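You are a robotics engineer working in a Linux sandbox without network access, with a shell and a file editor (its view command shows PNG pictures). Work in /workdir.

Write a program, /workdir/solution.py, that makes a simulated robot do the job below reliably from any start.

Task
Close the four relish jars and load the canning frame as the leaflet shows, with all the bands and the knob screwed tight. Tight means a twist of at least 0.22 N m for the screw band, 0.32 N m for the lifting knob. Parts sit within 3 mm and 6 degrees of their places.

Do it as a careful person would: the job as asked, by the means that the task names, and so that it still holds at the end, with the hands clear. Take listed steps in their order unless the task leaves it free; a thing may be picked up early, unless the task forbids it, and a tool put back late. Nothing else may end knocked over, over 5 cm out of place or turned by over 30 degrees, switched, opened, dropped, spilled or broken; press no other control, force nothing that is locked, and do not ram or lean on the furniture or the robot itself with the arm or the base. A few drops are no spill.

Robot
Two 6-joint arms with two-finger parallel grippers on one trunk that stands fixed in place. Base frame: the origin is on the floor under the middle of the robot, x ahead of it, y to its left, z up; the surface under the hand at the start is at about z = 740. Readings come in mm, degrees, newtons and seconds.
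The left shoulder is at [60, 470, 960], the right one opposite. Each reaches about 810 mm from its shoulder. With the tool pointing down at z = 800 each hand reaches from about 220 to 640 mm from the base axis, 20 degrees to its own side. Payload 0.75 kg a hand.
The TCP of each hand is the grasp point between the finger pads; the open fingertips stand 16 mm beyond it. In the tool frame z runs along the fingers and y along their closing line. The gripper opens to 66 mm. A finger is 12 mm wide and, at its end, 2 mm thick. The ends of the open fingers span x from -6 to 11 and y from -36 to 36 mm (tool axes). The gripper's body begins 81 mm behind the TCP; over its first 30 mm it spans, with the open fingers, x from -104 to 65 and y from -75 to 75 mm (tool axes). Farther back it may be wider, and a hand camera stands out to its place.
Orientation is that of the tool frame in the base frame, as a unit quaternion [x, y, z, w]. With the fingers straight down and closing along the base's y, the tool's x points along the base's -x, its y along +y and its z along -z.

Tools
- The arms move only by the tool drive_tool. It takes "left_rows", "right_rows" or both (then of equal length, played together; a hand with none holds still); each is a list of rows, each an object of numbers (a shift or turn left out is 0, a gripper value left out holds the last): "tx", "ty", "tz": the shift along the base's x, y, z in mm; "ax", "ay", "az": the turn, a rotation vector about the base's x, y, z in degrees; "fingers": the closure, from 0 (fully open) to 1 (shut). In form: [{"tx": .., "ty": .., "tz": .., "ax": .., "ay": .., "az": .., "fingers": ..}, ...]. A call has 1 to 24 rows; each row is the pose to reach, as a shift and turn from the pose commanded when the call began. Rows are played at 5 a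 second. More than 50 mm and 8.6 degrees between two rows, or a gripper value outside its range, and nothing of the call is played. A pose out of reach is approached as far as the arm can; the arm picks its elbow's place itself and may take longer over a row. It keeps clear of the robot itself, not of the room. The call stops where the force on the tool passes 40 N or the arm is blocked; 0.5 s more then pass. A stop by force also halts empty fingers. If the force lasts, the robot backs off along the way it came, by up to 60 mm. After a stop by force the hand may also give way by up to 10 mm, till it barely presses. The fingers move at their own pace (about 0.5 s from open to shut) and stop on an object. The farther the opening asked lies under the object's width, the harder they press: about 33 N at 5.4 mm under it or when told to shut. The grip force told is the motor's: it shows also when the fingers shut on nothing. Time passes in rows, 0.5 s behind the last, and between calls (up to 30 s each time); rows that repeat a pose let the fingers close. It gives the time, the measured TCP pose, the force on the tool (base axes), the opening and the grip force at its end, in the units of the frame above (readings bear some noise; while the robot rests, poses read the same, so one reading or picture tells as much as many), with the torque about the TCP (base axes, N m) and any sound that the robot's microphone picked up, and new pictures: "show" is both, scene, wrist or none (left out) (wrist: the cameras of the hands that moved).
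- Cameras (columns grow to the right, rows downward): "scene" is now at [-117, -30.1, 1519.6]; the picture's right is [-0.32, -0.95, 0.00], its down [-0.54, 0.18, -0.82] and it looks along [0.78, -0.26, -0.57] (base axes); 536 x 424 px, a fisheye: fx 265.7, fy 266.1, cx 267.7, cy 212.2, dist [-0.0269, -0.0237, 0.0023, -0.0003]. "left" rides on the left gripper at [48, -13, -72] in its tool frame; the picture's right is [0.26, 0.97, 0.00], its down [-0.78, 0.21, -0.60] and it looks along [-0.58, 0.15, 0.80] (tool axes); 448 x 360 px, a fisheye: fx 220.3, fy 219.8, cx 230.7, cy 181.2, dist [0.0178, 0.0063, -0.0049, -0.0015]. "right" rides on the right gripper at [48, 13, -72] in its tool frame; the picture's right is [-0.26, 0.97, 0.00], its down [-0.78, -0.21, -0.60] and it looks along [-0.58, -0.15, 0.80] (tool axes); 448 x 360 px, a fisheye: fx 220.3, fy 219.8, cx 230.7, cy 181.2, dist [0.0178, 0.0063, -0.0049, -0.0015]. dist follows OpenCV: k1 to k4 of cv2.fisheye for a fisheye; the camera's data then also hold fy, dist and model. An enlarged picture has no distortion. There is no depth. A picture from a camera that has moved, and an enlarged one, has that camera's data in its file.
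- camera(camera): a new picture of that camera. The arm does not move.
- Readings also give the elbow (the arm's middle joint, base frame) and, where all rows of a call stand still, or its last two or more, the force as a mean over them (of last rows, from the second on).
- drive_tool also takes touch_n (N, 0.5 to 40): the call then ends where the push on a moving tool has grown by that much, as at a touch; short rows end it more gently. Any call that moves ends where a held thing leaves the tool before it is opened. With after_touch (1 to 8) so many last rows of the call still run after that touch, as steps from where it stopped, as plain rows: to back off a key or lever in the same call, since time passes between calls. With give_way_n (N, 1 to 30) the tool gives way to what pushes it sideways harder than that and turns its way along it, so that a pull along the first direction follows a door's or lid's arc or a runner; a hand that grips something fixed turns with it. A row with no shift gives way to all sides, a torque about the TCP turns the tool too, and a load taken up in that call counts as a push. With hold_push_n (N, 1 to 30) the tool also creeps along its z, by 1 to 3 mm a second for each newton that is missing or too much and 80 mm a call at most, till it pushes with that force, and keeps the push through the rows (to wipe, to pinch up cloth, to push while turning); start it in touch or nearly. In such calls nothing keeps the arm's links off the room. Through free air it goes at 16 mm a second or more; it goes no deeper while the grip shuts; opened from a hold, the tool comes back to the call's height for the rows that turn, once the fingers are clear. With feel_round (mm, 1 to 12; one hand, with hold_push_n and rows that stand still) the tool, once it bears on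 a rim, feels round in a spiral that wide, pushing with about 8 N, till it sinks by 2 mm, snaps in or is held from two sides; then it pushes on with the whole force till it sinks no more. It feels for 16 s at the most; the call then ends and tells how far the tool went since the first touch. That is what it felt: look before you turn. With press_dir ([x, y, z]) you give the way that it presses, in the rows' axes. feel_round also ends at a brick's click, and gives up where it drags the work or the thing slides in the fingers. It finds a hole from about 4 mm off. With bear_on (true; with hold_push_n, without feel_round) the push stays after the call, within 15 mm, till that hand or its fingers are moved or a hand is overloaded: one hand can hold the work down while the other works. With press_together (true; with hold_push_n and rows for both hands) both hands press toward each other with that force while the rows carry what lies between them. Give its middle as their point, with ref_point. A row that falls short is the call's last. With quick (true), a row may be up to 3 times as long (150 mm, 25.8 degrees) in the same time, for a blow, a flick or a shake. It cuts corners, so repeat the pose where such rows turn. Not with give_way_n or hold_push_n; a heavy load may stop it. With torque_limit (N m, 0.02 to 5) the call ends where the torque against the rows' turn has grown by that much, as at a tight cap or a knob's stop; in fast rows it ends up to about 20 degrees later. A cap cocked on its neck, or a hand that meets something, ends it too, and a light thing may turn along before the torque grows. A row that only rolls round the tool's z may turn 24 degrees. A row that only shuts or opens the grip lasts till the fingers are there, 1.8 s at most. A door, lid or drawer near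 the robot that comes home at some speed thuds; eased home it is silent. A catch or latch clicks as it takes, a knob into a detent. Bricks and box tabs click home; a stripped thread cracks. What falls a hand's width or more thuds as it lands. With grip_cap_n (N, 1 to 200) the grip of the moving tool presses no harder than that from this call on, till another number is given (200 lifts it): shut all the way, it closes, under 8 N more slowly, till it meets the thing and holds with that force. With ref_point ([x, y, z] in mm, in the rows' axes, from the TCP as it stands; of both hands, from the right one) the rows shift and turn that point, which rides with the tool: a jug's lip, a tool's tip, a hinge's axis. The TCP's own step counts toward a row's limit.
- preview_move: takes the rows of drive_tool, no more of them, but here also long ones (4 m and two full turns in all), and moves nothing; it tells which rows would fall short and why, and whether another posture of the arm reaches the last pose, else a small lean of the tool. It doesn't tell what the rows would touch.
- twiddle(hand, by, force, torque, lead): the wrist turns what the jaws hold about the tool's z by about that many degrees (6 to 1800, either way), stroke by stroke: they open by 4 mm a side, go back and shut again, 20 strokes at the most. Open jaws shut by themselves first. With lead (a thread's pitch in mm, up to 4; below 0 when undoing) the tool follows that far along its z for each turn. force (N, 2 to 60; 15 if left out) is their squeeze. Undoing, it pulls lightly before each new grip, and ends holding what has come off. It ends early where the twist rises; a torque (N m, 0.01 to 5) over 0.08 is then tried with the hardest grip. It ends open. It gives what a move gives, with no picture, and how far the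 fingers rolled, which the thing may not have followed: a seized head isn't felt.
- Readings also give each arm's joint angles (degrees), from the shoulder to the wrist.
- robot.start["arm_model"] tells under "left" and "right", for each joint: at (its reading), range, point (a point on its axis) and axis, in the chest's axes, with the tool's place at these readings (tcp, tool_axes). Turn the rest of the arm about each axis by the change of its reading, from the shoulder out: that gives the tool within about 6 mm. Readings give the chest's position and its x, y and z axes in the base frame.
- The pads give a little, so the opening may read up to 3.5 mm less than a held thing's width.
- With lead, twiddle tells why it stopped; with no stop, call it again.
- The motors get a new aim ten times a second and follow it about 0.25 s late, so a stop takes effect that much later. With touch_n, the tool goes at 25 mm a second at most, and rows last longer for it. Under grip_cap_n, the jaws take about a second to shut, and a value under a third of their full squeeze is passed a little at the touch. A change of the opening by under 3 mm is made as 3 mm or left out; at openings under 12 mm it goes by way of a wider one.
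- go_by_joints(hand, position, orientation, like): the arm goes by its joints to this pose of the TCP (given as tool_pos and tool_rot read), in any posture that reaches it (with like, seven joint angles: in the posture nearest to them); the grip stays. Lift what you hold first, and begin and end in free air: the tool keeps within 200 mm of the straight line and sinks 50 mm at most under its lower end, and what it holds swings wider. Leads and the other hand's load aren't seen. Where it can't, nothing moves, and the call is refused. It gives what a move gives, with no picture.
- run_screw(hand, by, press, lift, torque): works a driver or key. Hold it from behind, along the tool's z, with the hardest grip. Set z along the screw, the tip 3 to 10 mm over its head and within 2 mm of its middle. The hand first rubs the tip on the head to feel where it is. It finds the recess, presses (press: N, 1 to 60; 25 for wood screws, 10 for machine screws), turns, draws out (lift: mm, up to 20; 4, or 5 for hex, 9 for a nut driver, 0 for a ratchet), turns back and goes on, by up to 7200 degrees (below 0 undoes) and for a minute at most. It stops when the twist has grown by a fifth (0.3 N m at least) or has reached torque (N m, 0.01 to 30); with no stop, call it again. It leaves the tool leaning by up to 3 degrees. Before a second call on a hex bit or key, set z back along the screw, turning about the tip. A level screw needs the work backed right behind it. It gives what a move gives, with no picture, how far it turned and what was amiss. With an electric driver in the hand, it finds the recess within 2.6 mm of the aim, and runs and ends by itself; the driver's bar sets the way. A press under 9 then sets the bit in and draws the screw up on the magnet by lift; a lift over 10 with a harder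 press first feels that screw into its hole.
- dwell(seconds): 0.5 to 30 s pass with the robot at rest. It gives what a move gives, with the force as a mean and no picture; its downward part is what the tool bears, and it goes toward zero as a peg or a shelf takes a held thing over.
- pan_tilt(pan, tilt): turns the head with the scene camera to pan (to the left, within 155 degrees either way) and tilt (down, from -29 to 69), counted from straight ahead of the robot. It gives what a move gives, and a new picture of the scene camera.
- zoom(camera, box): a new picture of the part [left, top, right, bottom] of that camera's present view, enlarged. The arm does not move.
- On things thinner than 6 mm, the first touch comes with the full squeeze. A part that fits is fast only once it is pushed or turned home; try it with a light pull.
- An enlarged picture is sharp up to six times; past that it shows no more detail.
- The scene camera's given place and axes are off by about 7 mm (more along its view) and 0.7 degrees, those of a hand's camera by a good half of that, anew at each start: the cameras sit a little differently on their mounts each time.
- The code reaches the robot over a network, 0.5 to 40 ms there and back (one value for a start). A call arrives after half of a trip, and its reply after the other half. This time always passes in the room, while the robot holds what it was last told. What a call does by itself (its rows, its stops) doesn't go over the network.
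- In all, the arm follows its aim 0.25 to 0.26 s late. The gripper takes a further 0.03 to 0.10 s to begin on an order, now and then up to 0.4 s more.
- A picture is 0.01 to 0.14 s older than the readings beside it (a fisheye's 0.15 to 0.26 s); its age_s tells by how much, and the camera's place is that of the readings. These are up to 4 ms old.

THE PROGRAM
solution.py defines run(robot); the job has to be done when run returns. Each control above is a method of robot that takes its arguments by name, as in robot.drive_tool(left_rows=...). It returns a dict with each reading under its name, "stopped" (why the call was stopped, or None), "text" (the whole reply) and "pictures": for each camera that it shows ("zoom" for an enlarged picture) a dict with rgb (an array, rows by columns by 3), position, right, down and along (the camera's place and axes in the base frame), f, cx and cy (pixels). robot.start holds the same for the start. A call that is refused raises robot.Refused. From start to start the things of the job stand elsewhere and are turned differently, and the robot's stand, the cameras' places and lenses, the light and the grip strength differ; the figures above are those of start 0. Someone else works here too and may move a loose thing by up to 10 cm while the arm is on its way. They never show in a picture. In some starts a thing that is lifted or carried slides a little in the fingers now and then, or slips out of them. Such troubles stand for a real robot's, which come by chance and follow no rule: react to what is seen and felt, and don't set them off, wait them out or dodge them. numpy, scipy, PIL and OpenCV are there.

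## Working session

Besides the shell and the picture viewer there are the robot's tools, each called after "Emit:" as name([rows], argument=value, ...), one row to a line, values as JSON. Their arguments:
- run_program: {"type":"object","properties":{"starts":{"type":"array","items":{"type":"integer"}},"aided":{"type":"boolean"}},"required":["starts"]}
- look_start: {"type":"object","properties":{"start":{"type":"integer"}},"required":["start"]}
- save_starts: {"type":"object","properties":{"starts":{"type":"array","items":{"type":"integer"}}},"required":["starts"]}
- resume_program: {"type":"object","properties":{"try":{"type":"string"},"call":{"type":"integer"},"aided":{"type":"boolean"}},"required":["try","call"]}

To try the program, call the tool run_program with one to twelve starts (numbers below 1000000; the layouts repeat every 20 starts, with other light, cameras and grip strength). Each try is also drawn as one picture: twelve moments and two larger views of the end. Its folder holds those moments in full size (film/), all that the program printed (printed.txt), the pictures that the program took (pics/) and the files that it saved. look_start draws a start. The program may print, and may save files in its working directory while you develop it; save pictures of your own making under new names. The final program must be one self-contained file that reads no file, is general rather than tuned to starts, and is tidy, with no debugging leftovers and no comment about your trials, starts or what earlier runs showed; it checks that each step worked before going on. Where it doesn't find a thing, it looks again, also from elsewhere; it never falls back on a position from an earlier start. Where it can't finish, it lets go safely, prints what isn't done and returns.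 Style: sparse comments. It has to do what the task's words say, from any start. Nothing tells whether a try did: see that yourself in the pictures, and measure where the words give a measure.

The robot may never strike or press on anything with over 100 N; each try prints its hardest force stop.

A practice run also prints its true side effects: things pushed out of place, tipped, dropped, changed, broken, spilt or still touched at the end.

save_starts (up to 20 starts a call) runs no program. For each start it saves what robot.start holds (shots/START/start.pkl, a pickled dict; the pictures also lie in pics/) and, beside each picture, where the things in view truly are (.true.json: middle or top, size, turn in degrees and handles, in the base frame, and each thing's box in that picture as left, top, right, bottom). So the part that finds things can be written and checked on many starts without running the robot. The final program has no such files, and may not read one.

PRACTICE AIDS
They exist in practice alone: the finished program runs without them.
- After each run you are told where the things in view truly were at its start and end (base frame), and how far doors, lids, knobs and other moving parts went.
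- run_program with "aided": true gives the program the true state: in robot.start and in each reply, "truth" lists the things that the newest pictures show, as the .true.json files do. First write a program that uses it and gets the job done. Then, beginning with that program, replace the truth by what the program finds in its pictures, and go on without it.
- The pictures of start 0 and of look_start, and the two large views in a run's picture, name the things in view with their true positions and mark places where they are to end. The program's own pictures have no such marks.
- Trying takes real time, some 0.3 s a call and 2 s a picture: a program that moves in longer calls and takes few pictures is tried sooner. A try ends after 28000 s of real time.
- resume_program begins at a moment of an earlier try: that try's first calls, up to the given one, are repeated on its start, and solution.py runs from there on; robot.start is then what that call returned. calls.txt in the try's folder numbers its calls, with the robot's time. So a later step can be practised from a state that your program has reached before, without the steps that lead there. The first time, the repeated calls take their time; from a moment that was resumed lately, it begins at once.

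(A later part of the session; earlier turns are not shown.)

```bash
cd /workdir && cat dev/devlib.py mk.sh lg.sh; tail -30 solution.py
```

```text
import pickle, os, time, base64, traceback, copy
np.set_printoptions(precision=1,suppress=True,linewidth=200)
KIND={'canning frame base':'base','jar spacer plate':'plate','corn relish jar':'jar','sealing ring':'ring','jar lid':'lid','hold-down cross':'cross','screw band':'band','lifting knob':'knob'}
class Spy:
    def __init__(s,r): s.r=r; s.n=0; s.start=r.start; s.Refused=r.Refused; s.last=r.start; s.truth=r.start.get('truth'); s.clock=0
    def __getattr__(s,name):
        f=getattr(s.r,name)
        def g(**k):
            rep=f(**k); s.n+=1; s.last=rep; s.clock=rep.get('clock',s.clock)
            if rep.get('truth'): s.truth=rep['truth']
            if rep.get('stopped') or rep.get('sound'): log('STOP',rep.get('stopped'),rep.get('sound'))
            return rep
        return g
G={'troubles':0,'max':3,'stop':None}
class Halt(Exception): pass
def log(*a):
    with open('log.txt','a') as f: print(f'[{G["spy"].n}]',*[round(x,2) if isinstance(x,float) else x for x in a],file=f)
def tr(kind,at):
    c=[t for t in G['spy'].truth or [] if KIND.get(t['name'])==kind]
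    return min(c,key=lambda t:norm(t['centre'][:2]-at[:2])) if c else None
def err(p):
    t=tr(p.kind,p.at)
    if not t or norm(t['centre'][:2]-p.at[:2])>45+90*(p.kind=='base'): return ''
    return f"err {apply(p.pose,(0,0,p.shape.height/2))-t['centre']} tilt {tilt_of(p.pose):.0f}/{t['tilt']}"+(f" yaw {wrap(yaw_of(p.pose)-t['yaw']-45*(p.kind=='cross'),90):.1f}" if p.kind in SQUARE else '')
def draw(view,outlines,name):
    im=np.clip(view.rgb*110,0,255).astype(np.uint8)[...,::-1].copy()
    im[view.clear==0]=im[view.clear==0]//4*3+np.uint8([30,0,30])
    for o in outlines:
        if not len(o) or o.view is not view: continue
        P,uv,n,g=o.project(); _,_,off,cl=o.measure(4)
        for p,f,c in zip(uv,off,cl):
            cv2.circle(im,(int(p[0]*16),int(p[1]*16)),14,(0,255,0) if abs(f)<1.5 and c>.3 else (255,0,255),-1,cv2.LINE_AA,4)
    cv2.putText(im,f'{G["spy"].n} {name}',(4,14),0,.5,(0,255,255),1)
    os.makedirs('dbg',exist_ok=True); cv2.imwrite(f'dbg/{G["spy"].n:04d}_{name}.jpg',im,[cv2.IMWRITE_JPEG_QUALITY,88])
def note(tag,*a):
    if tag in('measure','grip'):
        part,loose,O,views,share=a
        if len(views)>1 or views[0].q is None: return
        draw(views[0],O,f'{tag}_{part.kind}'); h=views[0].owner.held
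        log(tag,part.kind,f'{share:.2f}',offset(part.pose,loose[part][0])[[0,1,2,5]],err(part),*(['| held',f'{agreement(O,[h]):.2f}',offset(h.pose,loose[h][0])[:3],err(h)] if h in loose and tag!='grip' else []),*([inv(views[0].owner.pose)[:3]@part.pose[:,3]] if tag=='grip' else []))
    elif tag=='checkpoint':
        checkpoint(G['job'],a[0])
        if a[0]==G['stop']: raise Halt()
    elif tag=='trouble':
        log('TROUBLE',a[0],[f'{f.name}' for f in traceback.extract_tb(a[0].__traceback__)][2:]); G['troubles']+=1; print(G['spy'].n,'trouble',a[0])
        if G['troubles']>=G['max']: raise Halt()
    else: log(tag,*a)
def checkpoint(b,tag):
    def plain(o): return {k:v for k,v in o.__dict__.items() if k not in('lens','held','robot','shape','on')}
    ix=lambda p: b.parts.index(p) if p in b.parts else None
    d=dict(arms=[plain(a) for a in b.arms],held=[ix(a.held) for a in b.arms],head=plain(b.head),job={k:v for k,v in b.__dict__.items() if k not in('robot','left','right','arms','head','parts')},
           parts=[plain(p) for p in b.parts],on=[ix(p.on) for p in b.parts],n=b.robot.n,lens=[{**o.lens.__dict__,'rgb':None,'clear':None} for o in (b.left,b.right,b.head)])
    os.makedirs('ck',exist_ok=True); pickle.dump(d,open(f'ck/{tag}.pkl','wb')); log('CHECKPOINT',tag,f'clock {b.robot.clock} real {time.time()-G["t0"]:.0f}'); G['last']=tag
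    if tag[:4] in('band','cros','knob','end'): log('JUDGE',judge())
def restore(robot,d):
    b=Job.__new__(Job); b.robot=robot; robot.n=d['n']; b.__dict__.update(d['job'])
    def new(c,x): o=c.__new__(c); o.__dict__.update(x); return o
    b.left,b.right=b.arms=tuple(new(Arm,x) for x in d['arms']); b.head=new(Head,d['head']); b.parts=[new(Part,{**Part(x['kind'],None).__dict__,**x}) for x in d['parts']]
    for p,k in zip(b.parts,d['on']): p.on=None if k is None else b.parts[k]
    for o,l in zip((b.left,b.right,b.head),d['lens']): o.robot=robot; o.lens=new(View,l)
    for a,h in zip(b.arms,d['held']): a.held=None if h is None else b.parts[h]
    return b
_call=Arm.call
def traced(s,name,**k):
    rep=_call(s,name,**k); st=[f.name for f in traceback.extract_stack()[:-1]]; st=st[st.index('run')+1:] if 'run' in st else st
    G['pending']=(s,dict(n=s.robot.n,side=s.side,stack=st,clock=rep['clock'],q=s.q,raw=np.array(rep[s.side+'_joint angles'])[s.JOINTS],reading=s.reading,command=s.command,pose=s.pose,at=s.at,force=s.force,moment=s.moment,gap=s.gap,squeeze=s.squeeze,sense=s.sense,held=s.held and s.held.kind,sag=s.sag(s.pose),text=rep['text'][:200] if rep['stopped'] or 'out of reach' in rep['text'] else ''))
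    return rep
_drive=Arm.drive
def drive(s,*a,**k):
    try: return _drive(s,*a,**k)
    finally:
        if G.get('pending'):
            d=G.pop('pending')[1]; d['qc']=s.q_command
            with open('trace.pkl','ab') as f: pickle.dump(d,f)
            if d['text']: log('TEXT',d['text'])
Arm.call,Arm.drive=traced,drive
BLOB=None
def go(job): job.work()
def run(robot):
    robot=G['spy']=Spy(robot); G['t0']=time.time()
    job=G['job']=restore(robot,pickle.loads(base64.b64decode(BLOB))) if BLOB else Job(robot)
    try:
        if not BLOB:
            job.begin()
            for p in job.parts: log(p.kind,p.at,err(p))
            note('checkpoint','begun')
        go(job)
    except Halt: pass
    except Exception: log(traceback.format_exc()); print(traceback.format_exc()[-300:])
    print('last',G.get('last'),'real',round(time.time()-G['t0'])); checkpoint(job,'end')
def judge():
    T=G['spy'].truth or []; by=lambda k:[t for t in T if KIND.get(t['name'])==k]; c=lambda t:np.array(t['centre'],float); out=[]
    for ref in ('base','plate'):
        if by(ref):
            B=standing(*c(by(ref)[0]),by(ref)[0]['yaw']); rel=[apply(inv(B),c(j)) for j in by('jar')]
            out.append(f"jars/{ref} "+' '.join(f"{norm(np.abs(r[:2])-41):.1f}" for r in rel if norm(r[:2])<70))
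    if by('base'):
        b=by('base')[0]
        for k in ('plate','cross','knob'):
            for t in by(k):
                if norm((c(t)-c(b))[:2])<30: out.append(f"{k} {norm((c(t)-c(b))[:2]):.1f} z{c(t)[2]:.1f} t{t['tilt']} y{wrap(t['yaw']-b['yaw'],90):.0f}")
    for k in ('ring','lid','band'):
        s=[f"{norm((c(t)-c(j))[:2]):.1f}/z{c(t)[2]:.1f}/t{t['tilt']}"+(f"/a{wrap(t['yaw']-j['yaw']):.0f}" if k=='band' else '') for j in by('jar') for t in by(k) if norm((c(t)-c(j))[:2])<20]
        if s: out.append(k+' '+' '.join(s))
    return ' | '.join(out)
def dump(view,name):
    job=G['job']; os.makedirs('views',exist_ok=True)
    pickle.dump(dict(view={**{k:v for k,v in view.__dict__.items() if k!='owner'},'rgb':view.rgb.astype(np.float16)},parts=[(p.kind,p.pose,p.level,job.parts.index(p.on) if p.on else None) for p in job.parts],truth=G['spy'].truth,hand=getattr(view.owner,'pose',None)),open(f'views/{G["spy"].n:04d}_{name}.pkl','wb'))
#!/bin/bash
# mk.sh "python overrides" [RUN TAG]
cd /workdir
cat src/[a-g]_*.py dev/devlib.py > solution.py
if [ -n "$2" ]; then f=$(ls runs/$2*/ck/$3.pkl); echo "BLOB='$(base64 -w0 $f)'" >> solution.py; python -c "import pickle;print('$f call',pickle.load(open('$f','rb'))['n'])"; fi
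if [ -f "dev/$1.py" ]; then cat dev/$1.py >> solution.py; else echo "$1" >> solution.py; fi
python -m py_compile solution.py
#!/bin/bash
# lg.sh RUN [from] [to] [exclude]
for d in /workdir/runs/$1*; do echo "== $d"; awk -F'[][]' -v a=${2:-48} -v b=${3:-99999} '($2>=a && $2<=b) || $0 !~ /^\[/' $d/log.txt | grep -Ev "${4:-^zzz}" | sed -E 's/Grasp\(facing=(np.int64\()?(-?[0-9]+)\)?, lean=([0-9.]+), roll=([0-9.-]+), side=([0-9.-]+)\)/G(\2,\3,\4,\5)/; s/  +/ /g; s/\[ /[/g; s/measure/m/; s/ tilt 0\/0//g' | cut -c1-190; done
    job=G['job']=restore(robot,pickle.loads(base64.b64decode(BLOB))) if BLOB else Job(robot)
    try:
        if not BLOB:
            job.begin()
            for p in job.parts: log(p.kind,p.at,err(p))
            note('checkpoint','begun')
        go(job)
    except Halt: pass
    except Exception: log(traceback.format_exc()); print(traceback.format_exc()[-300:])
    print('last',G.get('last'),'real',round(time.time()-G['t0'])); checkpoint(job,'end')
def judge():
    T=G['spy'].truth or []; by=lambda k:[t for t in T if KIND.get(t['name'])==k]; c=lambda t:np.array(t['centre'],float); out=[]
    for ref in ('base','plate'):
        if by(ref):
            B=standing(*c(by(ref)[0]),by(ref)[0]['yaw']); rel=[apply(inv(B),c(j)) for j in by('jar')]
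            out.append(f"jars/{ref} "+' '.join(f"{norm(np.abs(r[:2])-41):.1f}" for r in rel if norm(r[:2])<70))
    if by('base'):
        b=by('base')[0]
        for k in ('plate','cross','knob'):
            for t in by(k):
                if norm((c(t)-c(b))[:2])<30: out.append(f"{k} {norm((c(t)-c(b))[:2]):.1f} z{c(t)[2]:.1f} t{t['tilt']} y{wrap(t['yaw']-b['yaw'],90):.0f}")
    for k in ('ring','lid','band'):
        s=[f"{norm((c(t)-c(j))[:2]):.1f}/z{c(t)[2]:.1f}/t{t['tilt']}"+(f"/a{wrap(t['yaw']-j['yaw']):.0f}" if k=='band' else '') for j in by('jar') for t in by(k) if norm((c(t)-c(j))[:2])<20]
        if s: out.append(k+' '+' '.join(s))
    return ' | '.join(out)
def dump(view,name):
    job=G['job']; os.makedirs('views',exist_ok=True)
    pickle.dump(dict(view={**{k:v for k,v in view.__dict__.items() if k!='owner'},'rgb':view.rgb.astype(np.float16)},parts=[(p.kind,p.pose,p.level,job.parts.index(p.on) if p.on else None) for p in job.parts],truth=G['spy'].truth,hand=getattr(view.owner,'pose',None)),open(f'views/{G["spy"].n:04d}_{name}.pkl','wb'))
BLOB='gASV+SkAAAAAAAB9lCiMBGFybXOUXZQofZQojARzaWRllIwEbGVmdJSMBHNpZ26USwGMB3FfbW9kZWyUjBZudW1weS5fY29yZS5tdWx0aWFycmF5lIwMX3JlY29uc3RydWN0lJOUjAVudW1weZSMB25kYXJyYXmUk5RLAIWUQwFilIeUUpQoSwFLBoWUaAuMBWR0eXBllJOUjAJmOJSJiIeUUpQoSwOMATyUTk5OSv////9K/////0sAdJRiiUMwmpmZmZnZTkDsUbgehWs5QDMzMzMz80tAexSuR+F6hD/NzMzMzNxYQK5H4XoUzk5AlHSUYowGcGl2b3RzlGgKaA1LAIWUaA+HlFKUKEsBSwZLA4aUaBeJQ5DNzMzMzAxOQDMzMzMzY31AzczMzMyAjEDNzMzMzAxOQDMzMzMzY31AzczMzMwAjkAzMzMzM1NiQAAAAAAAWHNAAAAAAADWkkDNzMzMzAxuQMzMzMzM7GBAzczMzMxOk0A0MzMzM/NxQDQzMzMzM0hAMzMzMzOLk0CamZmZmelxQM3MzMzMzEhAZmZmZmbokUCUdJRijARheGVzlGgKaA1LAIWUaA+HlFKUKEsBSwZLA4aUaBeJQ5AAAAAAAAAAAAAAAAAAAAAAAAAAAAAA8L/IfREy3yzsPzHE7cJ0V94/AAAAAAAAAADIfREy3yzsPzHE7cJ0V94/AAAAAAAAAACXF2oPxf7dv7wSpmXv2es/iujv0vpWw79zdrQv3yzsP903YsB0V94/+fYgDbc2Gr/ZJ9Tv9TZ6P2zsN8089oe/A/ySf0X/7z+UdJRijAR0b29slGgKaA1LAIWUaA+HlFKUKEsBSwRLBIaUaBeJQ4ApwjeG3v/vvwE5HwkTpkk/5elFiofrdr8AAAAAAOBxQLmSVJVngEc/F6dN22//7z8kbGONcPeHP5qZmZmZWUlA1U7/JLv0dj9SbMrSPPWHP7nDgI9P/++/ZmZmZmZskEAAAAAAAAAAAAAAAAAAAAAAAAAAAAAAAAAAAAAAAADwP5R0lGKMCHNob3VsZGVylGgKaA1LAIWUaA+HlFKUKEsBSwOFlGgXiUMYzczMzMwMTkAzMzMzM2N9QM3MzMzMAI5AlHSUYowGZXJyb3JzlGgKaA1LAIWUaA+HlFKUKEsBSw+FlGgXiUN4x+5McSRQ5b/HjLMMtw1iPym2xSa5WuG/hjfDvGWS+D+NNEFZEMnJP+bSSMWurPa/DAcd/PaIAMBTO3zlraIcQG7mHvR72vC/Js/FX3N+IcBtPXuA0lbev/QHEOGEvgpAhjlxs26jzb9AQ9ui+iuyvwonzy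caKLQ/lHSUYowHcmVhZGluZ5RoCmgNSwCFlGgPh5RSlChLAUsESwSGlGgUjAJmOJSJiIeUUpQoSwNoGE5OTkr/////Sv////9LAHSUYolDgMsvCMC88+6/DxuBXxI+0D+HxRr/WldtP83MzMzM/IFADxuBXxI+0D/dSBQyh/DuP1vvISegbJw/AAAAAADQcUCHxRr/WldtP1vvISegbJw/DxkMcsr8778zMzMzM1uLQAAAAAAAAAAAAAAAAAAAAAAAAAAAAAAAAAAAAAAAAPA/lHSUYowBcZRoCmgNSwCFlGgPh5RSlChLAUsGhZRoRolDMLmGOwMIVTRAwpepnliARkAhyWkAAstLQPnq98UxP/m/TdgE6+70U0BSk/jUfnUXQJR0lGKMA2dhcJRHQE/mZmZmZmaMB3NxdWVlemWURz+5mZmZmZmajAVmb3JjZZRoCmgNSwCFlGgPh5RSlChLAUsDhZRoRolDGDMzMzMzMxnAAAAAAAAABEAAAAAAAAAAAJR0lGKMBm1vbWVudJRoCmgNSwCFlGgPh5RSlChLAUsDhZRoRolDGHsUrkfheoS/uB6F61G4vr8AAAAAAAAAAJR0lGKMBHBvc2WUaApoDUsAhZRoD4eUUpQoSwFLBEsEhpRoRolDgHffb+s44u6/uj3lsMLB0D95p3TdX1cfvwFjsGKs+4FAY8ihs8HB0D89jTQIOOLuPzzeuYhgAlA/G0IxGTRKckALwGN4HlQ4P4dIzz044E0/Fp7d+/7/77+Mdno3VGiLQAAAAAAAAAAAAAAAAAAAAAAAAAAAAAAAAAAAAAAAAPA/lHSUYowHY29tbWFuZJRoCmgNSwCFlGgPh5RSlChLAUsESwSGlGhGiUOAIkarG6cF779g7qhXTE/PP+X3vAaZPpM/dAJKsGYVgkB1ISv2k1vPP4hBbvd3BO8/U89xoLG4lT9NOdMLwsxxQItmcIBIroq/jX8pLbDFmT8TzEeotfzvv38UvKuZkotAAAAAAAAAAAAAAAAAAAAAAAAAAAAAAAAAAAAAAAAA8D+UdJRijAVzZW5zZZRoCmgNSwCFlGgPh5RSlChLAUsGhZRoRolDMAAAAAAAAPC/AAAAAAAA8D8AAAAAAADwvwAAAAAAAAAAAAAAAAAA8D8AAAAAAADwP5R0lGKMBW1vdW50lGgKaA1LAIWUaA+HlFKUKEsBSwRLBIaUaBeJQ4Df2C0HcGbQP3SZ1lyyzOi/6ACANXZ84r/UR98p40RIQGXBm6137u4/d68zsnNWyj+sV4PhtYzDPwAobBdNPyjAhSJDV/d6QD84VSShDx/jvwg9KpmnqOk/4K2hMX49UsAAAAAAAAAAAAAAAAAAAAAAAAAAAAAAAAAAAAAAAADwP5R0lGKMBGdyZXmUaApoDUsAhZRoD4eUUpQoSwFLA4WUaBSMAmY0lImIh5RSlChLA2gYTk5OSv////9K/////0sAdJRiiUMMqCgrQ1TtI0OKKBBDlHSUYowEZ3JpcJRoCmgNSwCFlGgPh5RSlChLAUsESwSGlGhGiUOADI5+e+UwjL9mBmVzNUTtP5NCZiUS3tm/gKFCUlQZGEBMa47AM//vP8M5YQbUsIs/qfbBkGlVbL8A3EaSwePlP6YxUrDT2mI/1fymujTe2b9Gmx/3AEXtv4B+JDEmUzVAAAAAAAAAAAAAAAAAAAAAAAAAAAAAAAAAAAAAAAAA8D+UdJRijAZwYXJrZWSUiYwIZXhwZWN0ZWSUaApoDUsAhZRoD4eUUpQoSwFLD4WUaBeJQ3gAAAAAAAAAAAAAAAAAAAAAAAAAAAAAAAAAAAAAAAAAAAAAAAAAAAAAAAAAAAAAAAAAAAAAAAAAAAAAAAAAAAAAAAAAAAAAAACMYlWGY04iwJG5oRopouW/W3s/hFKQFUAAAAAAAAAAAAAAAAAAAAAAAAAAAAAAAACUdJRijAZzcHJlYWSUaApoDUsAhZRoD4eUUpQoSwFLD4WUaBeJQ3gAAAAAAAAEQAAAAAAAAARAAAAAAAAABEAAAAAAAAAEQAAAAAAAAARAAAAAAAAABEAAAAAAAAAIQAAAAAAAAAhAAAAAAAAAAECamZmZmZnZP5qZmZmZmdk/AAAAAAAA4D/NzMzMzMzcP83MzMzMzNw/zczMzMzM3D+UdJRidX2UKGgEjAVyaWdodJRoBkr/////aAdoCmgNSwCFlGgPh5RSlChLAUsGhZRoF4lDMBSuR+F6tEhAXI/C9Shc+z/sUbgehYtTQOxRuB6F68G/w/UoXI8yWUCF61G4HqVIQJR0lGJoHGgKaA1LAIWUaA+HlFKUKEsBSwZLA4aUaBeJQ5DNzMzMzAxOQM3MzMzMXH3AAAAAAACAjEDNzMzMzAxOQM3MzMzMXH3AzczMzM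wAjkDMzMzMzCxaQM3MzMzMHHrAzczMzMyok0CZmZmZmRltQM3MzMzMxHDAMzMzMzM1lEDNzMzMzIxyQAAAAAAAMGjAmpmZmZl7lEA0MzMzM4NyQDQzMzMzU2jAZmZmZmbYkkCUdJRiaCNoCmgNSwCFlGgPh5RSlChLAUsGSwOGlGgXiUOQAAAAAAAAAAAAAAAAAAAAAAAAAAAAAPA/xWOBhbJM6L/prX5dRdLkPwAAAAAAAAAAxWOBhbJM6L/prX5dRdLkPwAAAAAAAAAA5HVKXgZ/5D8WWJNwZeznPzuUTkkdesY/aJdilmxK6L9cRgDx4tTkP4wNYLIQqWO/mOa+sMQqeL/r/ATaLIGFvz6JM+Fn/++/lHSUYmgqaApoDUsAhZRoD4eUUpQoSwFLBEsEhpRoF4lDgFKeWffj/++/HJTJldC6TL8bMmEBPN90vzQzMzMze3JAjOa/FY75Sr/IFXOfi//vP2wliZZmgoW/NDMzMzNzaMDpNSTvl+h0P3zXz7kggIW/HhOwGnH/779mZmZmZlyRQAAAAAAAAAAAAAAAAAAAAAAAAAAAAAAAAAAAAAAAAPA/lHSUYmgxaApoDUsAhZRoD4eUUpQoSwFLA4WUaBeJQxjNzMzMzAxOQM3MzMzMXH3AzczMzMwAjkCUdJRiaDhoCmgNSwCFlGgPh5RSlChLAUsPhZRoF4lDeE7eG1/k7vW/YY1RJ+s24j+m2GNEa/H7vzQ60kyuDhJAbF6iP+qIC0CZqe6NppkGQBRp8sSBcw1AIg7ngtFyBsCEIPc8ZFT3v+gDVWzGMeU/+FHuTdSC0b8o3iidYB0awG7s1sTHMNq/RjZ5z29Fpr+GpVY2qeyzP5R0lGJoP2gKaA1LAIWUaA+HlFKUKEsBSwRLBIaUaEaJQ4D42lwIeh/hv6G8Qp6+B+s/ImMZdiZgir/NzMzMzExpQN39BRTcBus/qC4DFqgg4T/gJAgn6omMP83MzMzM+IXAtzImbqIckz8YiEMuxAVsv2QX8G6G/u+/ZmZmZmZOkEAAAAAAAAAAAAAAAAAAAAAAAAAAAAAAAAAAAAAAAADwP5R0lGJoSmgKaA1LAIWUaA+HlFKUKEsBSwaFlGhGiUMwxeHVusQ7TcAwVzEQmsEuwJDeHbRZY1tAFM9JbfmMy7+yNEmrQ7xVQOSdb+V8c+u/lHSUYmhRR0BQYAAAAAAAaFJHAAAAAAAAAABoU2gKaA1LAIWUaA+HlFKUKEsBSwOFlGhGiUMYmpmZmZmZ+T+amZmZmZkFwJqZmZmZmfE/lHSUYmhaaApoDUsAhZRoD4eUUpQoSwFLA4WUaEaJQxi4HoXrUbiuv3sUrkfheoS/AAAAAAAAAACUdJRiaGFoCmgNSwCFlGgPh5RSlChLAUsESwSGlGhGiUOAjf3BYQQq3r97kfi0IjPsPzHy0ZkPSKI/MEYN/TF6akDBxrX+7ifsPxY8jXnB490/EeQ8LWt5tj9qRIyj/8uFwLtF8WeZEq8/u5f+dpqisj+MMVlnINvvv5PpBK55ZZBAAAAAAAAAAAAAAAAAAAAAAAAAAAAAAAAAAAAAAAAA8D+UdJRiaGhoCmgNSwCFlGgPh5RSlChLAUsESwSGlGhGiUOAKt2sPhn14L9Fqc3CNSPrP661wDSCtJI8AAAAAAAAaUBFqc3CNSPrPyrdrD4Z9eA/tAsCNzfvnbwAAAAAAOCFwAdcFDMmpqG8AAAAAAAAAAAAAAAAAADwvwAAAAAAaJBAAAAAAAAAAAAAAAAAAAAAAAAAAAAAAAAAAAAAAAAA8D+UdJRiaG9oCmgNSwCFlGgPh5RSlChLAUsGhZRoRolDMAAAAAAAAAAAAAAAAAAAAAAAAAAAAAAAAAAAAAAAAAAAAAAAAAAAAAAAAAAAAAAAAJR0lGJodmgKaA1LAIWUaA+HlFKUKEsBSwRLBIaUaBeJQ4DeoNNNBGrQv8gw91ZV0+i/4/hC8r9y4r945VPJri5IQHZDXzb+7e4/nu+dGyFQyr91WGSRMaHDvyBre3DPvClANfAd4fQ0Pj80If6K/Bbjv9hr5xmqruk/0JrCX0ovUsAAAAAAAAAAAAAAAAAAAAAAAAAAAAAAAAAAAAAAAADwP5R0lGJofWgKaA1LAIWUaA+HlFKUKEsBSwOFlGiEiUMM0RobQ4AZFUOShQZDlHSUYmiIaApoDUsAhZRoD4eUUpQoSwFLBEsEhpRoRolDgDfx8o6xWu6//WleWV3gcD/byI0vJ0LUvwA0g0sJ/QJAglG7nXE0dz+f+Ablzf/vP8HKBxRJOXC/APAijfr42r9rPPYDw0HUPzmVTXEPvHa/fQZW+7Ja7r8ARphbLfcxQAAAAAAAAAAAAAAAAAAAAAAAAAAAAAAAAAAAAAAAAPA/lHSUYm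iPiGiQaApoDUsAhZRoD4eUUpQoSwFLD4WUaBeJQ3gAAAAAAAAAAAAAAAAAAAAAAAAAAAAAAAAAAAAAAAAAAAAAAAAAAAAAAAAAAAAAAAAAAAAAAAAAAAAAAAAAAAAAAAAAAAAAAAA1LQU4LU/qP6Uiie9MpeG/4Cpu2q9kEcAAAAAAAAAAAAAAAAAAAAAAAAAAAAAAAACUdJRiaJdoCmgNSwCFlGgPh5RSlChLAUsPhZRoF4lDeAAAAAAAAARAAAAAAAAABEAAAAAAAAAEQAAAAAAAAARAAAAAAAAABEAAAAAAAAAEQAAAAAAAAAhAAAAAAAAACEAAAAAAAAAAQJqZmZmZmdk/mpmZmZmZ2T8AAAAAAADgP83MzMzMzNw/zczMzMzM3D/NzMzMzMzcP5R0lGJ1ZYwEaGVsZJRdlChOTmWMBGhlYWSUfZQoaH1oCmgNSwCFlGgPh5RSlChLAUsDhZRohIlDDG+xBUMUkf9CHmLgQpR0lGJoOGgKaA1LAIWUaA+HlFKUKEsBSwaFlGgXiUMwjjAoHKUE4j/sOJ6xNHoKQD4Icp505xrAebIw7+Y44L8vDZwSPXTCPyYvVtGw5PW/lHSUYmiQaApoDUsAhZRoD4eUUpQoSwFLBoWUaBeJQzAAAAAAAAAAAAAAAAAAAAAAAAAAAAAAAAAAAAAAAAAAAAAAAAAAAAAAAAAAAAAAAACUdJRiaJdoCmgNSwCFlGgPh5RSlChLAUsGhZRoF4lDMAAAAAAAABxAAAAAAAAAHEAAAAAAAAAcQGZmZmZmZuY/ZmZmZmZm5j9mZmZmZmbmP5R0lGJ1jANqb2KUfZSMBXBhcnRzlF2UKH2UKIwEa2luZJSMBXJhaWxzlIwEcG9zZZRoCmgNSwCFlGgPh5RSlChLAUsESwSGlGgXiUOAHAMw+v//7z+B0SObkPHDPjoogHTiSCO/Q81DYYiIekCM+QMAae3Dvs668////+8/ud4EjKeT6z5gjoDnpMlLQE4jOLniSCM/lu6cfXeT676ihCT6///vPw0nXxkVIIdAAAAAAAAAAAAAAAAAAAAAAAAAAAAAAAAAAAAAAAAA8D+UdJRijAVsZXZlbJRHQIcgAAAAAACMBGRvbmWUiXV9lChqLQEAAIwDamFylGovAQAAaApoDUsAhZRoD4eUUpQoSwFLBEsEhpRoRolDgDOx9+Dl8+0/2ro8zS2G1j8AAAAAAAAAAAIE1EwYH35A2ro8zS2G1r8zsffg5fPtPwAAAAAAAAAAfkJIgcxLeEAAAAAAAAAAAAAAAAAAAAAAAAAAAAAA8D8AAAAAAFCHQAAAAAAAAAAAAAAAAAAAAAAAAAAAAAAAAAAAAAAAAPA/lHSUYmo2AQAAR0CHUAAAAAAAajcBAACIdX2UKGotAQAAajkBAABqLwEAAGgKaA1LAIWUaA+HlFKUKEsBSwRLBIaUaEaJQ4DUi43rLCjuPw/4tHQOaNW/AAAAAAAAAADq9DterHd9QA/4tHQOaNU/1IuN6ywo7j8AAAAAAAAAAN1/JzBcPXNAAAAAAAAAAAAAAAAAAAAAAAAAAAAAAPA/AAAAAABQh0AAAAAAAAAAAAAAAAAAAAAAAAAAAAAAAAAAAAAAAADwP5R0lGJqNgEAAEdAh1AAAAAAAGo3AQAAiHV9lChqLQEAAGo5AQAAai8BAABoCmgNSwCFlGgPh5RSlChLAUsESwSGlGhGiUOAjhLlVW7/7z/KMiOoTCOIvwAAAAAAAAAAjHJnFSKVgUDDMiOoTCOIP44S5VVu/+8/AAAAAAAAAADY23M08rF3QAAAAAAAAAAAAAAAAAAAAAD8///////vPwIAAAAAUIdAAAAAAAAAAAAAAAAAAAAAAAAAAAAAAAAAAAAAAAAA8D+UdJRiajYBAABHQIdQAAAAAABqNwEAAIh1fZQoai0BAABqOQEAAGovAQAAaApoDUsAhZRoD4eUUpQoSwFLBEsEhpRoRolDgBHBeDQ93O8/nGL8ueDkt78AAAAAAAAAAFA2CpCqSoFAnmL8ueDktz8RwXg0PdzvPwAAAAAAAAAAAQrpcgarckAAAAAAAAAAAAAAAAAAAAAAAAAAAAAA8D8AAAAAAFCHQAAAAAAAAAAAAAAAAAAAAAAAAAAAAAAAAAAAAAAAAPA/lHSUYmo2AQAAR0CHUAAAAAAAajcBAACIdX2UKGotAQAAjARiYW5klGovAQAAaApoDUsAhZRoD4eUUpQoSwFLBEsEhpRoRolDgAAAAAAAAPA/AAAAAAAAAAAAAAAAAAAAANziInttK35AAAAAAAAAAAAAAAAAAADwPwAAAAAAAAAA9jpSu/tKeEAAAAAAAAAAAAAAAAAAAAAAAAAAAAAA8D8AAAAAAFyJQAAAAAAAAAAAAAAAAA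AAAAAAAAAAAAAAAAAAAAAAAPA/lHSUYmo2AQAAR0CJXAAAAAAAajcBAACIdX2UKGotAQAAalYBAABqLwEAAGgKaA1LAIWUaA+HlFKUKEsBSwRLBIaUaEaJQ4AAAAAAAADwPwAAAAAAAAAAAAAAAAAAAADRAgX1cn99QAAAAAAAAAAAAAAAAAAA8D8AAAAAAAAAAILbgWO6NXNAAAAAAAAAAAAAAAAAAAAAAAAAAAAAAPA/AAAAAABciUAAAAAAAAAAAAAAAAAAAAAAAAAAAAAAAAAAAAAAAADwP5R0lGJqNgEAAEdAiVwAAAAAAGo3AQAAiHV9lChqLQEAAGpWAQAAai8BAABoCmgNSwCFlGgPh5RSlChLAUsESwSGlGhGiUOAAAAAAAAA8D8AAAAAAAAAAAAAAAAAAAAAjHJnFSKVgUAAAAAAAAAAAAAAAAAAAPA/AAAAAAAAAADY23M08rF3QAAAAAAAAAAAAAAAAAAAAAAAAAAAAADwPwAAAAAAXIlAAAAAAAAAAAAAAAAAAAAAAAAAAAAAAAAAAAAAAAAA8D+UdJRiajYBAABHQIlcAAAAAABqNwEAAIh1fZQoai0BAABqVgEAAGovAQAAaApoDUsAhZRoD4eUUpQoSwFLBEsEhpRoRolDgAAAAAAAAPA/AAAAAAAAAAAAAAAAAAAAAFA2CpCqSoFAAAAAAAAAAAAAAAAAAADwPwAAAAAAAAAAAQrpcgarckAAAAAAAAAAAAAAAAAAAAAAAAAAAAAA8D8AAAAAAFyJQAAAAAAAAAAAAAAAAAAAAAAAAAAAAAAAAAAAAAAAAPA/lHSUYmo2AQAAR0CJXAAAAAAAajcBAACIdX2UKGotAQAAjARrbm9ilGovAQAAaApoDUsAhZRoD4eUUpQoSwFLBEsEhpRoRolDgIit8fr//+8/LPQaJAT9Ib8AAAAAAAAAAMOcj1dcyn9ALPQaJAT9IT+IrfH6///vPwAAAAAAAAAAhCED34cnZ8AAAAAAAAAAAAAAAAAAAAAAAAAAAAAA8D8AAAAAACCHQAAAAAAAAAAAAAAAAAAAAAAAAAAAAAAAAAAAAAAAAPA/lHSUYmo2AQAAR0CHIAAAAAAAajcBAACJdX2UKGotAQAAjARyaW5nlGovAQAAaApoDUsAhZRoD4eUUpQoSwFLBEsEhpRoRolDgD4zpSiF9e8/YXM1XcnjqT8AAAAAAAAAADnE/cmmLH5AYXM1Xcnjqb8+M6UohfXvPwAAAAAAAAAAageGA+dKeEAAAAAAAAAAAAAAAAAAAAAAAAAAAAAA8D8AAAAAAJCJQAAAAAAAAAAAAAAAAAAAAAAAAAAAAAAAAAAAAAAAAPA/lHSUYmo2AQAAR0CJkAAAAAAAajcBAACIdX2UKGotAQAAansBAABqLwEAAGgKaA1LAIWUaA+HlFKUKEsBSwRLBIaUaEaJQ4DgDFFP+fbvP6QS1Po3B6i/AAAAAAAAAACC9hh/OIB9QKQS1Po3B6g/4AxRT/n27z8AAAAAAAAAAGvBDYD4NHNAAAAAAAAAAAAAAAAAAAAAAAAAAAAAAPA/AAAAAACQiUAAAAAAAAAAAAAAAAAAAAAAAAAAAAAAAAAAAAAAAADwP5R0lGJqNgEAAEdAiZAAAAAAAGo3AQAAiHV9lChqLQEAAGp7AQAAai8BAABoCmgNSwCFlGgPh5RSlChLAUsESwSGlGhGiUOALbmv0+r87z8/zMDX7hacvwAAAAAAAAAAbV/uySiVgUA9zMDX7hacPyy5r9Pq/O8/AAAAAAAAAAAlBu+ibrJ3QAAAAAAAAAAAAAAAAAAAAAD8///////vPwAAAAAAkIlAAAAAAAAAAAAAAAAAAAAAAAAAAAAAAAAAAAAAAAAA8D+UdJRiajYBAABHQImQAAAAAABqNwEAAIh1fZQoai0BAACMBXBsYXRllGovAQAAaApoDUsAhZRoD4eUUpQoSwFLBEsEhpRoRolDgJSgNVC9nL2/AMGykgLJ7z9pV0Hgt4XXPlJ+vFgrKoBAiMyzkgLJ778oRxlQvZy9v4eQvHXHz9O+XhdAozN3dUBT7DA5L/XQvg3o5sz2p9m+NE78////7z8HKcAcAFCHQAAAAAAAAAAAAAAAAAAAAAAAAAAAAAAAAAAAAAAAAPA/lHSUYmo2AQAAR0CHUAAAAAAAajcBAACIdX2UKGotAQAAjANsaWSUai8BAABoCmgNSwCFlGgPh5RSlChLAUsESwSGlGhGiUOA4yK+faJp5z/XEFwkX9DlvwAAAAAAAAAAUnGw/EQLfkDXEFwkX9DlP+Mivn2iaec/AAAAAAAAAABYMrjEXzp4QAAAAAAAAAAAAAAAAAAAAAAAAAAAAADwPwAAAAAAgIlAAAAAAAAAAAAAAAAAAA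AAAAAAAAAAAAAAAAAAAAAA8D+UdJRiajYBAABHQImAAAAAAABqNwEAAIh1fZQoai0BAABqmQEAAGovAQAAaApoDUsAhZRoD4eUUpQoSwFLBEsEhpRoRolDgNQTzSNDE8c/IEMup8h5778AAAAAAAAAAJc8dWWuPYFAIkMup8h57z/WE80jQxPHPwAAAAAAAAAAr/fVSuiZckAAAAAAAAAAAAAAAAAAAAAAAAAAAAAA8D8AAAAAAICJQAAAAAAAAAAAAAAAAAAAAAAAAAAAAAAAAAAAAAAAAPA/lHSUYmo2AQAAR0CJgAAAAAAAajcBAACIdX2UKGotAQAAapkBAABqLwEAAGgKaA1LAIWUaA+HlFKUKEsBSwRLBIaUaEaJQ4AeuCpI4T/rPwM31FLgxuC/AAAAAAAAAAAfw8/rQYqBQAQ31FLgxuA/HLgqSOE/6z8AAAAAAAAAAHv234wgpHdAAAAAAAAAAAAAAAAAAAAAAPz//////+8/AAAAAACAiUAAAAAAAAAAAAAAAAAAAAAAAAAAAAAAAAAAAAAAAADwP5R0lGJqNgEAAEdAiYAAAAAAAGo3AQAAiHV9lChqLQEAAGqZAQAAai8BAABoCmgNSwCFlGgPh5RSlChLAUsESwSGlGhGiUOAQmcgqRUm7j9Ga5QO03PVvwAAAAAAAAAAkRm+2+Z7fUBGa5QO03PVP0JnIKkVJu4/AAAAAAAAAABKEVPEt0BzQAAAAAAAAAAAAAAAAAAAAAAAAAAAAADwPwAAAAAAgIlAAAAAAAAAAAAAAAAAAAAAAAAAAAAAAAAAAAAAAAAA8D+UdJRiajYBAABHQImAAAAAAABqNwEAAIh1fZQoai0BAACMBWNyb3NzlGovAQAAaApoDUsAhZRoD4eUUpQoSwFLBEsEhpRoRolDgMlV2UQ6oOY/yA5qhgKh5j8AAAAAAAAAAJBVSHAP0oNAyA5qhgKh5r/JVdlEOqDmPwAAAAAAAAAAdPVpmdRYbMAAAAAAAAAAAAAAAAAAAAAAAAAAAAAA8D8AAAAAACCHQAAAAAAAAAAAAAAAAAAAAAAAAAAAAAAAAAAAAAAAAPA/lHSUYmo2AQAAR0CHIAAAAAAAajcBAACJdX2UKGotAQAAjARiYXNllGovAQAAaApoDUsAhZRoD4eUUpQoSwFLBEsEhpRoRolDgPO4he4vw+8/dveHH5Qivz8AAAAAAAAAAOBg0IhzIIBAdveHH5Qiv7/zuIXuL8PvPwAAAAAAAAAAVhtQrlCMdUAAAAAAAAAAAAAAAAAAAAAAAAAAAAAA8D8AAAAAACCHQAAAAAAAAAAAAAAAAAAAAAAAAAAAAAAAAAAAAAAAAPA/lHSUYmo2AQAAR0CHIAAAAAAAajcBAACJdX2UKGotAQAAjARyaW5nlGovAQAAaApoDUsAhZRoD4eUUpQoSwFLBEsEhpRoRolDgJ5eIv///+8/+xGSREbGDb8AAAAAAAAAADmDLDhpS4FAFRGSREbGDT+fXiL////vPwAAAAAAAAAAqrAF/+eqckAAAAAAAAAAAAAAAAAAAAAAAAAAAAAA8D8AAAAAAJCJQAAAAAAAAAAAAAAAAAAAAAAAAAAAAAAAAAAAAAAAAPA/lHSUYmo2AQAAR0CJkAAAAAAAajcBAACIdWWMAm9ulF2UKE5LDUsNSw1LDUsBSwJLA0sETksBSwJLA0sTSwFLBEsDSwJOTksEZYwBbpRN3AWMBGxlbnOUXZQofZQojANyZ2KUTowEc2l6ZZRoCmgNSwCFlGgPh5RSlChLAUsChZRoFIwCaTiUiYiHlFKUKEsDaBhOTk5K/////0r/////SwB0lGKJQxDAAQAAAAAAAGgBAAAAAAAAlHSUYowFZm9jYWyUaApoDUsAhZRoD4eUUpQoSwFLAoWUaBeJQxCamZmZmYlrQJqZmZmZeWtAlHSUYowGY2VudHJllGgKaA1LAIWUaA+HlFKUKEsBSwKFlGgXiUMQZmZmZmbWbEBmZmZmZqZmQJR0lGKMBGRpc3SUaApoDUsAhZRoD4eUUpQoSwFLBIWUaBeJQyC1pnnHKTqSPyDSb18Hznk/bqMBvAUSdL/6fmq8dJNYv5R0lGJoYWgKaA1LAIWUaA+HlFKUKEsBSwRLBIaUaEaJQ4BOjgP6bUF9PwWQCgcInuk/Ur0s8e8s4z8otn3aiKyAQFikizC5/+8/8Hn9BaCygL9uiOgOgNJQvz8yYWxLKXJAMVYEwCGlcD/j5bjj1CzjP3iBb3dJnum/uaNW0GqUjUAAAAAAAAAAAAAAAAAAAAAAAAAAAAAAAAAAAAAAAADwP5R0lGKMBWNsZWFylE51fZQoatMBAABOatQBAABoCmgNSwCFlGgPh5RSlChLAUsChZRq2wEAAIlDEM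ABAAAAAAAAaAEAAAAAAACUdJRiat8BAABoCmgNSwCFlGgPh5RSlChLAUsChZRoF4lDEJqZmZmZiWtAmpmZmZl5a0CUdJRiauYBAABoCmgNSwCFlGgPh5RSlChLAUsChZRoF4lDEGZmZmZm1mxAZmZmZmamZkCUdJRiau0BAABoCmgNSwCFlGgPh5RSlChLAUsEhZRoF4lDILWmeccpOpI/INJvXwfOeT9uowG8BRJ0v/p+arx0k1i/lHSUYmhhaApoDUsAhZRoD4eUUpQoSwFLBEsEhpRoRolDgO9+/f+PNM4/MVfH00xH4T//gYX6oNrpP7q2QyEM7oJAcULFpGf47j+Rnw8/iEjKv6nNnhwHnsK/9Ugmc720esA9Qrlgm122P3bSILvUHuo/mONZTutF4r8IJ8dve3SKQAAAAAAAAAAAAAAAAAAAAAAAAAAAAAAAAAAAAAAAAPA/lHSUYmr6AQAATnV9lChq0wEAAE5q1AEAAGgKaA1LAIWUaA+HlFKUKEsBSwKFlGrbAQAAiUMQGAIAAAAAAACoAQAAAAAAAJR0lGJq3wEAAGgKaA1LAIWUaA+HlFKUKEsBSwKFlGgXiUMQMzMzMzObcECamZmZmaFwQJR0lGJq5gEAAGgKaA1LAIWUaA+HlFKUKEsBSwKFlGgXiUMQMzMzMzO7cEBmZmZmZoZqQJR0lGJq7QEAAGgKaA1LAIWUaA+HlFKUKEsBSwSFlGgXiUMglrIMcayLm78wKqkT0ESYv0hQ/Bhz12I/YTJVMCqpM7+UdJRiaGFoCmgNSwCFlGgPh5RSlChLAUsESwSGlGgXiUOAAGRAzYYVWT8h56kQdIXovwU+ycxLj+Q/MzMzMzMzX8A1Y8mK/f/vvwCk6TIYP1O/ABbojjsWUD+amZmZmZm5PwAAKKJ+tsM+R7aRX02P5L80NRD0dYXovzMzMzMzX5dAAAAAAAAAAAAAAAAAAAAAAAAAAAAAAAAAAAAAAAAA8D+UdJRiavoBAABOdWV1Lg=='
G['stop']='knob'; G['max']=2
```

Emit:
resume_program(try="054_start2", call=1500, aided=true)

```text
start 2: the program ran to its end; ended at 1862 s after 65 calls; force stops 0; side effects: rack cross is still touched; picture: runs/056_start2/film.png
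truly, at the start (base frame, mm): canning frame base middle [556.0, -20.0, 799.0], turned -95.0 degrees; jar spacer plate middle [578.0, 177.0, 765.0], turned -83.0 degrees; corn relish jar middle [726.0, 340.0, 778.0], turned 140.0 degrees; sealing ring middle [430.0, 224.0, 742.0], turned -100.0 degrees; jar lid middle [406.0, -493.0, 746.0], turned -99.0 degrees; corn relish jar middle [494.0, 443.0, 778.0], turned 149.0 degrees; sealing ring middle [425.0, 87.0, 750.0], turned -90.0 degrees; jar lid middle [526.0, -505.0, 746.0], turned 17.0 degrees; corn relish jar middle [603.0, 322.0, 778.0], turned -8.0 degrees; sealing ring middle [425.0, 9.0, 750.0], turned -90.0 degrees; jar lid middle [439.0, -377.0, 746.0], turned 67.0 degrees; corn relish jar middle [417.0, 334.0, 778.0], turned -170.0 degrees; sealing ring middle [423.0, -65.0, 750.0], turned -84.0 degrees; jar lid middle [490.0, -254.0, 746.0], turned 4.0 degrees; hold-down cross middle [630.0, -230.0, 749.0], turned -90.0 degrees; screw band middle [403.0, -171.0, 749.0], turned -19.0 degrees
truly, at the end (base frame, mm): canning frame base middle [517.0, 337.0, 799.0], turned -97.0 degrees; jar spacer plate middle [517.0, 336.0, 771.0], turned 173.0 degrees; corn relish jar middle [553.0, 290.0, 784.0], turned -70.0 degrees; jar lid middle [563.0, 371.0, 822.0], turned 83.0 degrees; corn relish jar middle [563.0, 371.0, 784.0], turned -60.0 degrees; jar lid middle [553.0, 290.0, 822.0], turned -121.0 degrees; corn relish jar middle [471.0, 302.0, 784.0], turned 174.0 degrees; jar lid middle [471.0, 302.0, 822.0], turned -114.0 degrees; corn relish jar middle [482.0, 382.0, 784.0], turned -10.0 degrees; jar lid middle [483.0, 382.0, 822.0], turned -142.0 degrees; hold-down cross middle [515.0,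 337.0, 878.0], turned -8.0 degrees; screw band middle [482.0, 382.0, 821.0], turned 97.0 degrees; screw band middle [471.0, 302.0, 821.0], turned 35.0 degrees; screw band middle [563.0, 371.0, 821.0], turned 24.0 degrees; screw band middle [553.0, 290.0, 821.0], turned -53.0 degrees; lifting knob middle [507.0, -189.0, 752.0], turned -8.0 degrees
  r = _umath_linalg.det(a, signature=signature)
solution.py:527: RuntimeWarning: overflow encountered in matmul
  thing.pose = motion @ thing.pose
solution.py:61: RuntimeWarning: invalid value encountered in matmul
  return np.r_[T[:3, 3] - origin[:3, 3], rotvec(T[:3, :3] @ origin[:3, :3].T)]
  r = _umath_linalg.det(a, signature=signature)
~~^^^^^^^^^^^^^^^^^^^^^^^^
    raise LinAlgError("SVD did not converge")
numpy.linalg.LinAlgError: SVD did not converge

last None real 105
```

```bash
cd /workdir && ./lg.sh 056 1500 | head -70
```

```text
== /workdir/runs/056_start2
[1500] fetch cross [634.3 -226.8 740. ] right False G(0,30,0,0)
[1505] m cross 0.82 [-0.4 0.6 1.1 -0.4] err [0.4 1.6 1.1] yaw -0.4
[1507] m cross 0.76 [0.4 -0.9 0.9 -0.1] err [0.8 0.7 0.9] yaw -0.5
[1513] at grasp cross G(0,30,0,0) [-1.8 -2.8 -1.5] [-4.6 -3. 2.3]
[1516] grip cross 0.77 [-2.2 -0.3 -1.3 -0.2] err [2.2 0.6 1.2] yaw -0.6 [9.2 -0.2 20.1]
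[1522] set down cross [0.4 1. -0.3] [-7.2 -6.7 5.3]
[1526] fetch cross [527. 21.2 740. ] left False G(-30,25,0,0)
[1531] m cross 0.83 [-0.3 -0.2 -0.5 0.3] err [1.9 9.7 -0.5] yaw -0.0
[1533] m cross 0.77 [0.9 -0.3 -1.1 -0.1] err [2.9 9.4 -1.1] yaw -0.2
[1537] at grasp cross G(-30,25,0,0) [-1.5 0.9 -0.4] [-4.2 4.3 0.1]
[1540] grip cross 0.81 [-3.2 2.6 -0.2 0.2] err [3.4 8.2 -0.1] tilt 1/1 yaw 0.2 [10.1 0.6 19.7]
[1545] set down cross [0.8 -0.9 0.2] [-4.4 3.8 5.3]
[1548] fetch cross [526.7 126.2 740. ] left True G(-15,10,0,0)
[1550] m cross 0.90 [0.5 -0.2 -0.9 -0.4] err [0.9 9. -0.9] yaw -0.4
[1552] m cross 0.81 [0.3 -0.1 -0.1 0.1] err [1.2 8.9 -0.1] yaw -0.3
[1558] at grasp cross G(-15,10,0,0) [0.1 -0.1 -0.5] [0.8 -0.7 0.3]
[1561] grip cross 0.71 [-2.3 2.5 -1.8 -0.6] err [3.4 9.9 -1.6] tilt 1/1 yaw 1.2 [8.3 1.8 22.6]
[1563] m base 0.73 [0.7 -0.9 0.6 -0.8] err [0.1 7.8 0.6] yaw -0.8 | held 0.32 [-0.7 -0.7 1.4] err [0.9 8.4 0.1] tilt 0/2 yaw 0.6
[1565] Traceback (most recent call last):
 File "solution.py", line 1998, in run
 go(job)
 ~~^^^^^
 File "solution.py", line 1989, in go
 def go(job): job.work()
 ~~~~~~~~^^
 File "solution.py", line 1903, in work
 self.advance(kind)
 ~~~~~~~~~~~~^^^^^^
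 File "solution.py", line 1889, in advance
 getattr(self, f"place_{kind}")()
 ~~~~~~~~~~~~~~~~~~~~~~~~~~~~~~^^
 File "solution.py", line 1831, in place_cross
 point = self.bring(seat, 27.5, self.sight_post, yaw)
 File "solution.py", line 1509, in bring
 sight(0, 1)
 ~~~~~^^^^^^
 File "solution.py", line 1593, in sight_post
 self.look(self.left, base, half, aside, base.at + 95 * UP, 75)
 ~~~~~~~~~^^^^^^^^^^^^^^^^^^^^^^^^^^^^^^^^^^^^^^^^^^^^^^^^^^^^^
 File "solution.py", line 1113, in look
 if self.m([view], root, aside, arm.held) <= .4:
 ~~~~~~~~~~~~^^^^^^^^^^^^^^^^^^^^^^^^^^^^^^^
 File "solution.py", line 990, in m
 note("m", freed[0] if freed else root, loose, outlines, views, share)
 ~~~~^^^^^^^^^^^^^^^^^^^^^^^^^^^^^^^^^^^^^^^^^^^^^^^^^^^^^^^^^^^^^^^^^^^^^^^
 File "solution.py", line 1951, in note
 log(tag,part.kind,f'{share:.2f}',offset(part.pose,loose[part][0])[[0,1,2,5]],err(part),*(['| held',f'{agreement(O,[h]):.2f}',offset(h.pose,loose[h][0])[:3],err(h)] if h in loose and tag!='g
 ~~~~~~^^^^^^^^^^^^^^^^^^^^
 File "solution.py", line 61, in offset
 return np.r_[T[:3, 3] - origin[:3, 3], rotvec(T[:3, :3] @ origin[:3, :3].T)]
 ~~~~~~^^^^^^^^^^^^^^^^^^^^^^^^^^^^^^
 File "solution.py", line 20, in rotvec
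 return np.degrees(Rotation.from_matrix(R).as_rotvec())
 ~~~~~~~~~~~~~~~~~~~~^^^
 File "scipy/spatial/transform/_rotation.pyx", line 1159, in scipy.spatial.transform._rotation.Rotation.from_matrix
 u, s, vh = gufunc(a, signature=signature)
 ~~~~~~^^^^^^^^^^^^^^^^^^^^^^^^
 raise LinAlgError("SVD did not converge")
numpy.linalg.LinAlgError: SVD did not converge

[1565] CHECKPOINT end clock 1861.9 real 105
[1565] JUDGE jars/base 1.3 1.7 0.8 1.0 | jars/plate 0.4 0.8 1.7 0.8 | plate 1.0 z771.0 t0 y0 | cross 2.0 z878.0 t3 y-1 | lid 0.0/z822.0/t0 0.0/z822.0/t0 0.0/z822.0/t0 1.0/z822.0/t0 | band 0.
```

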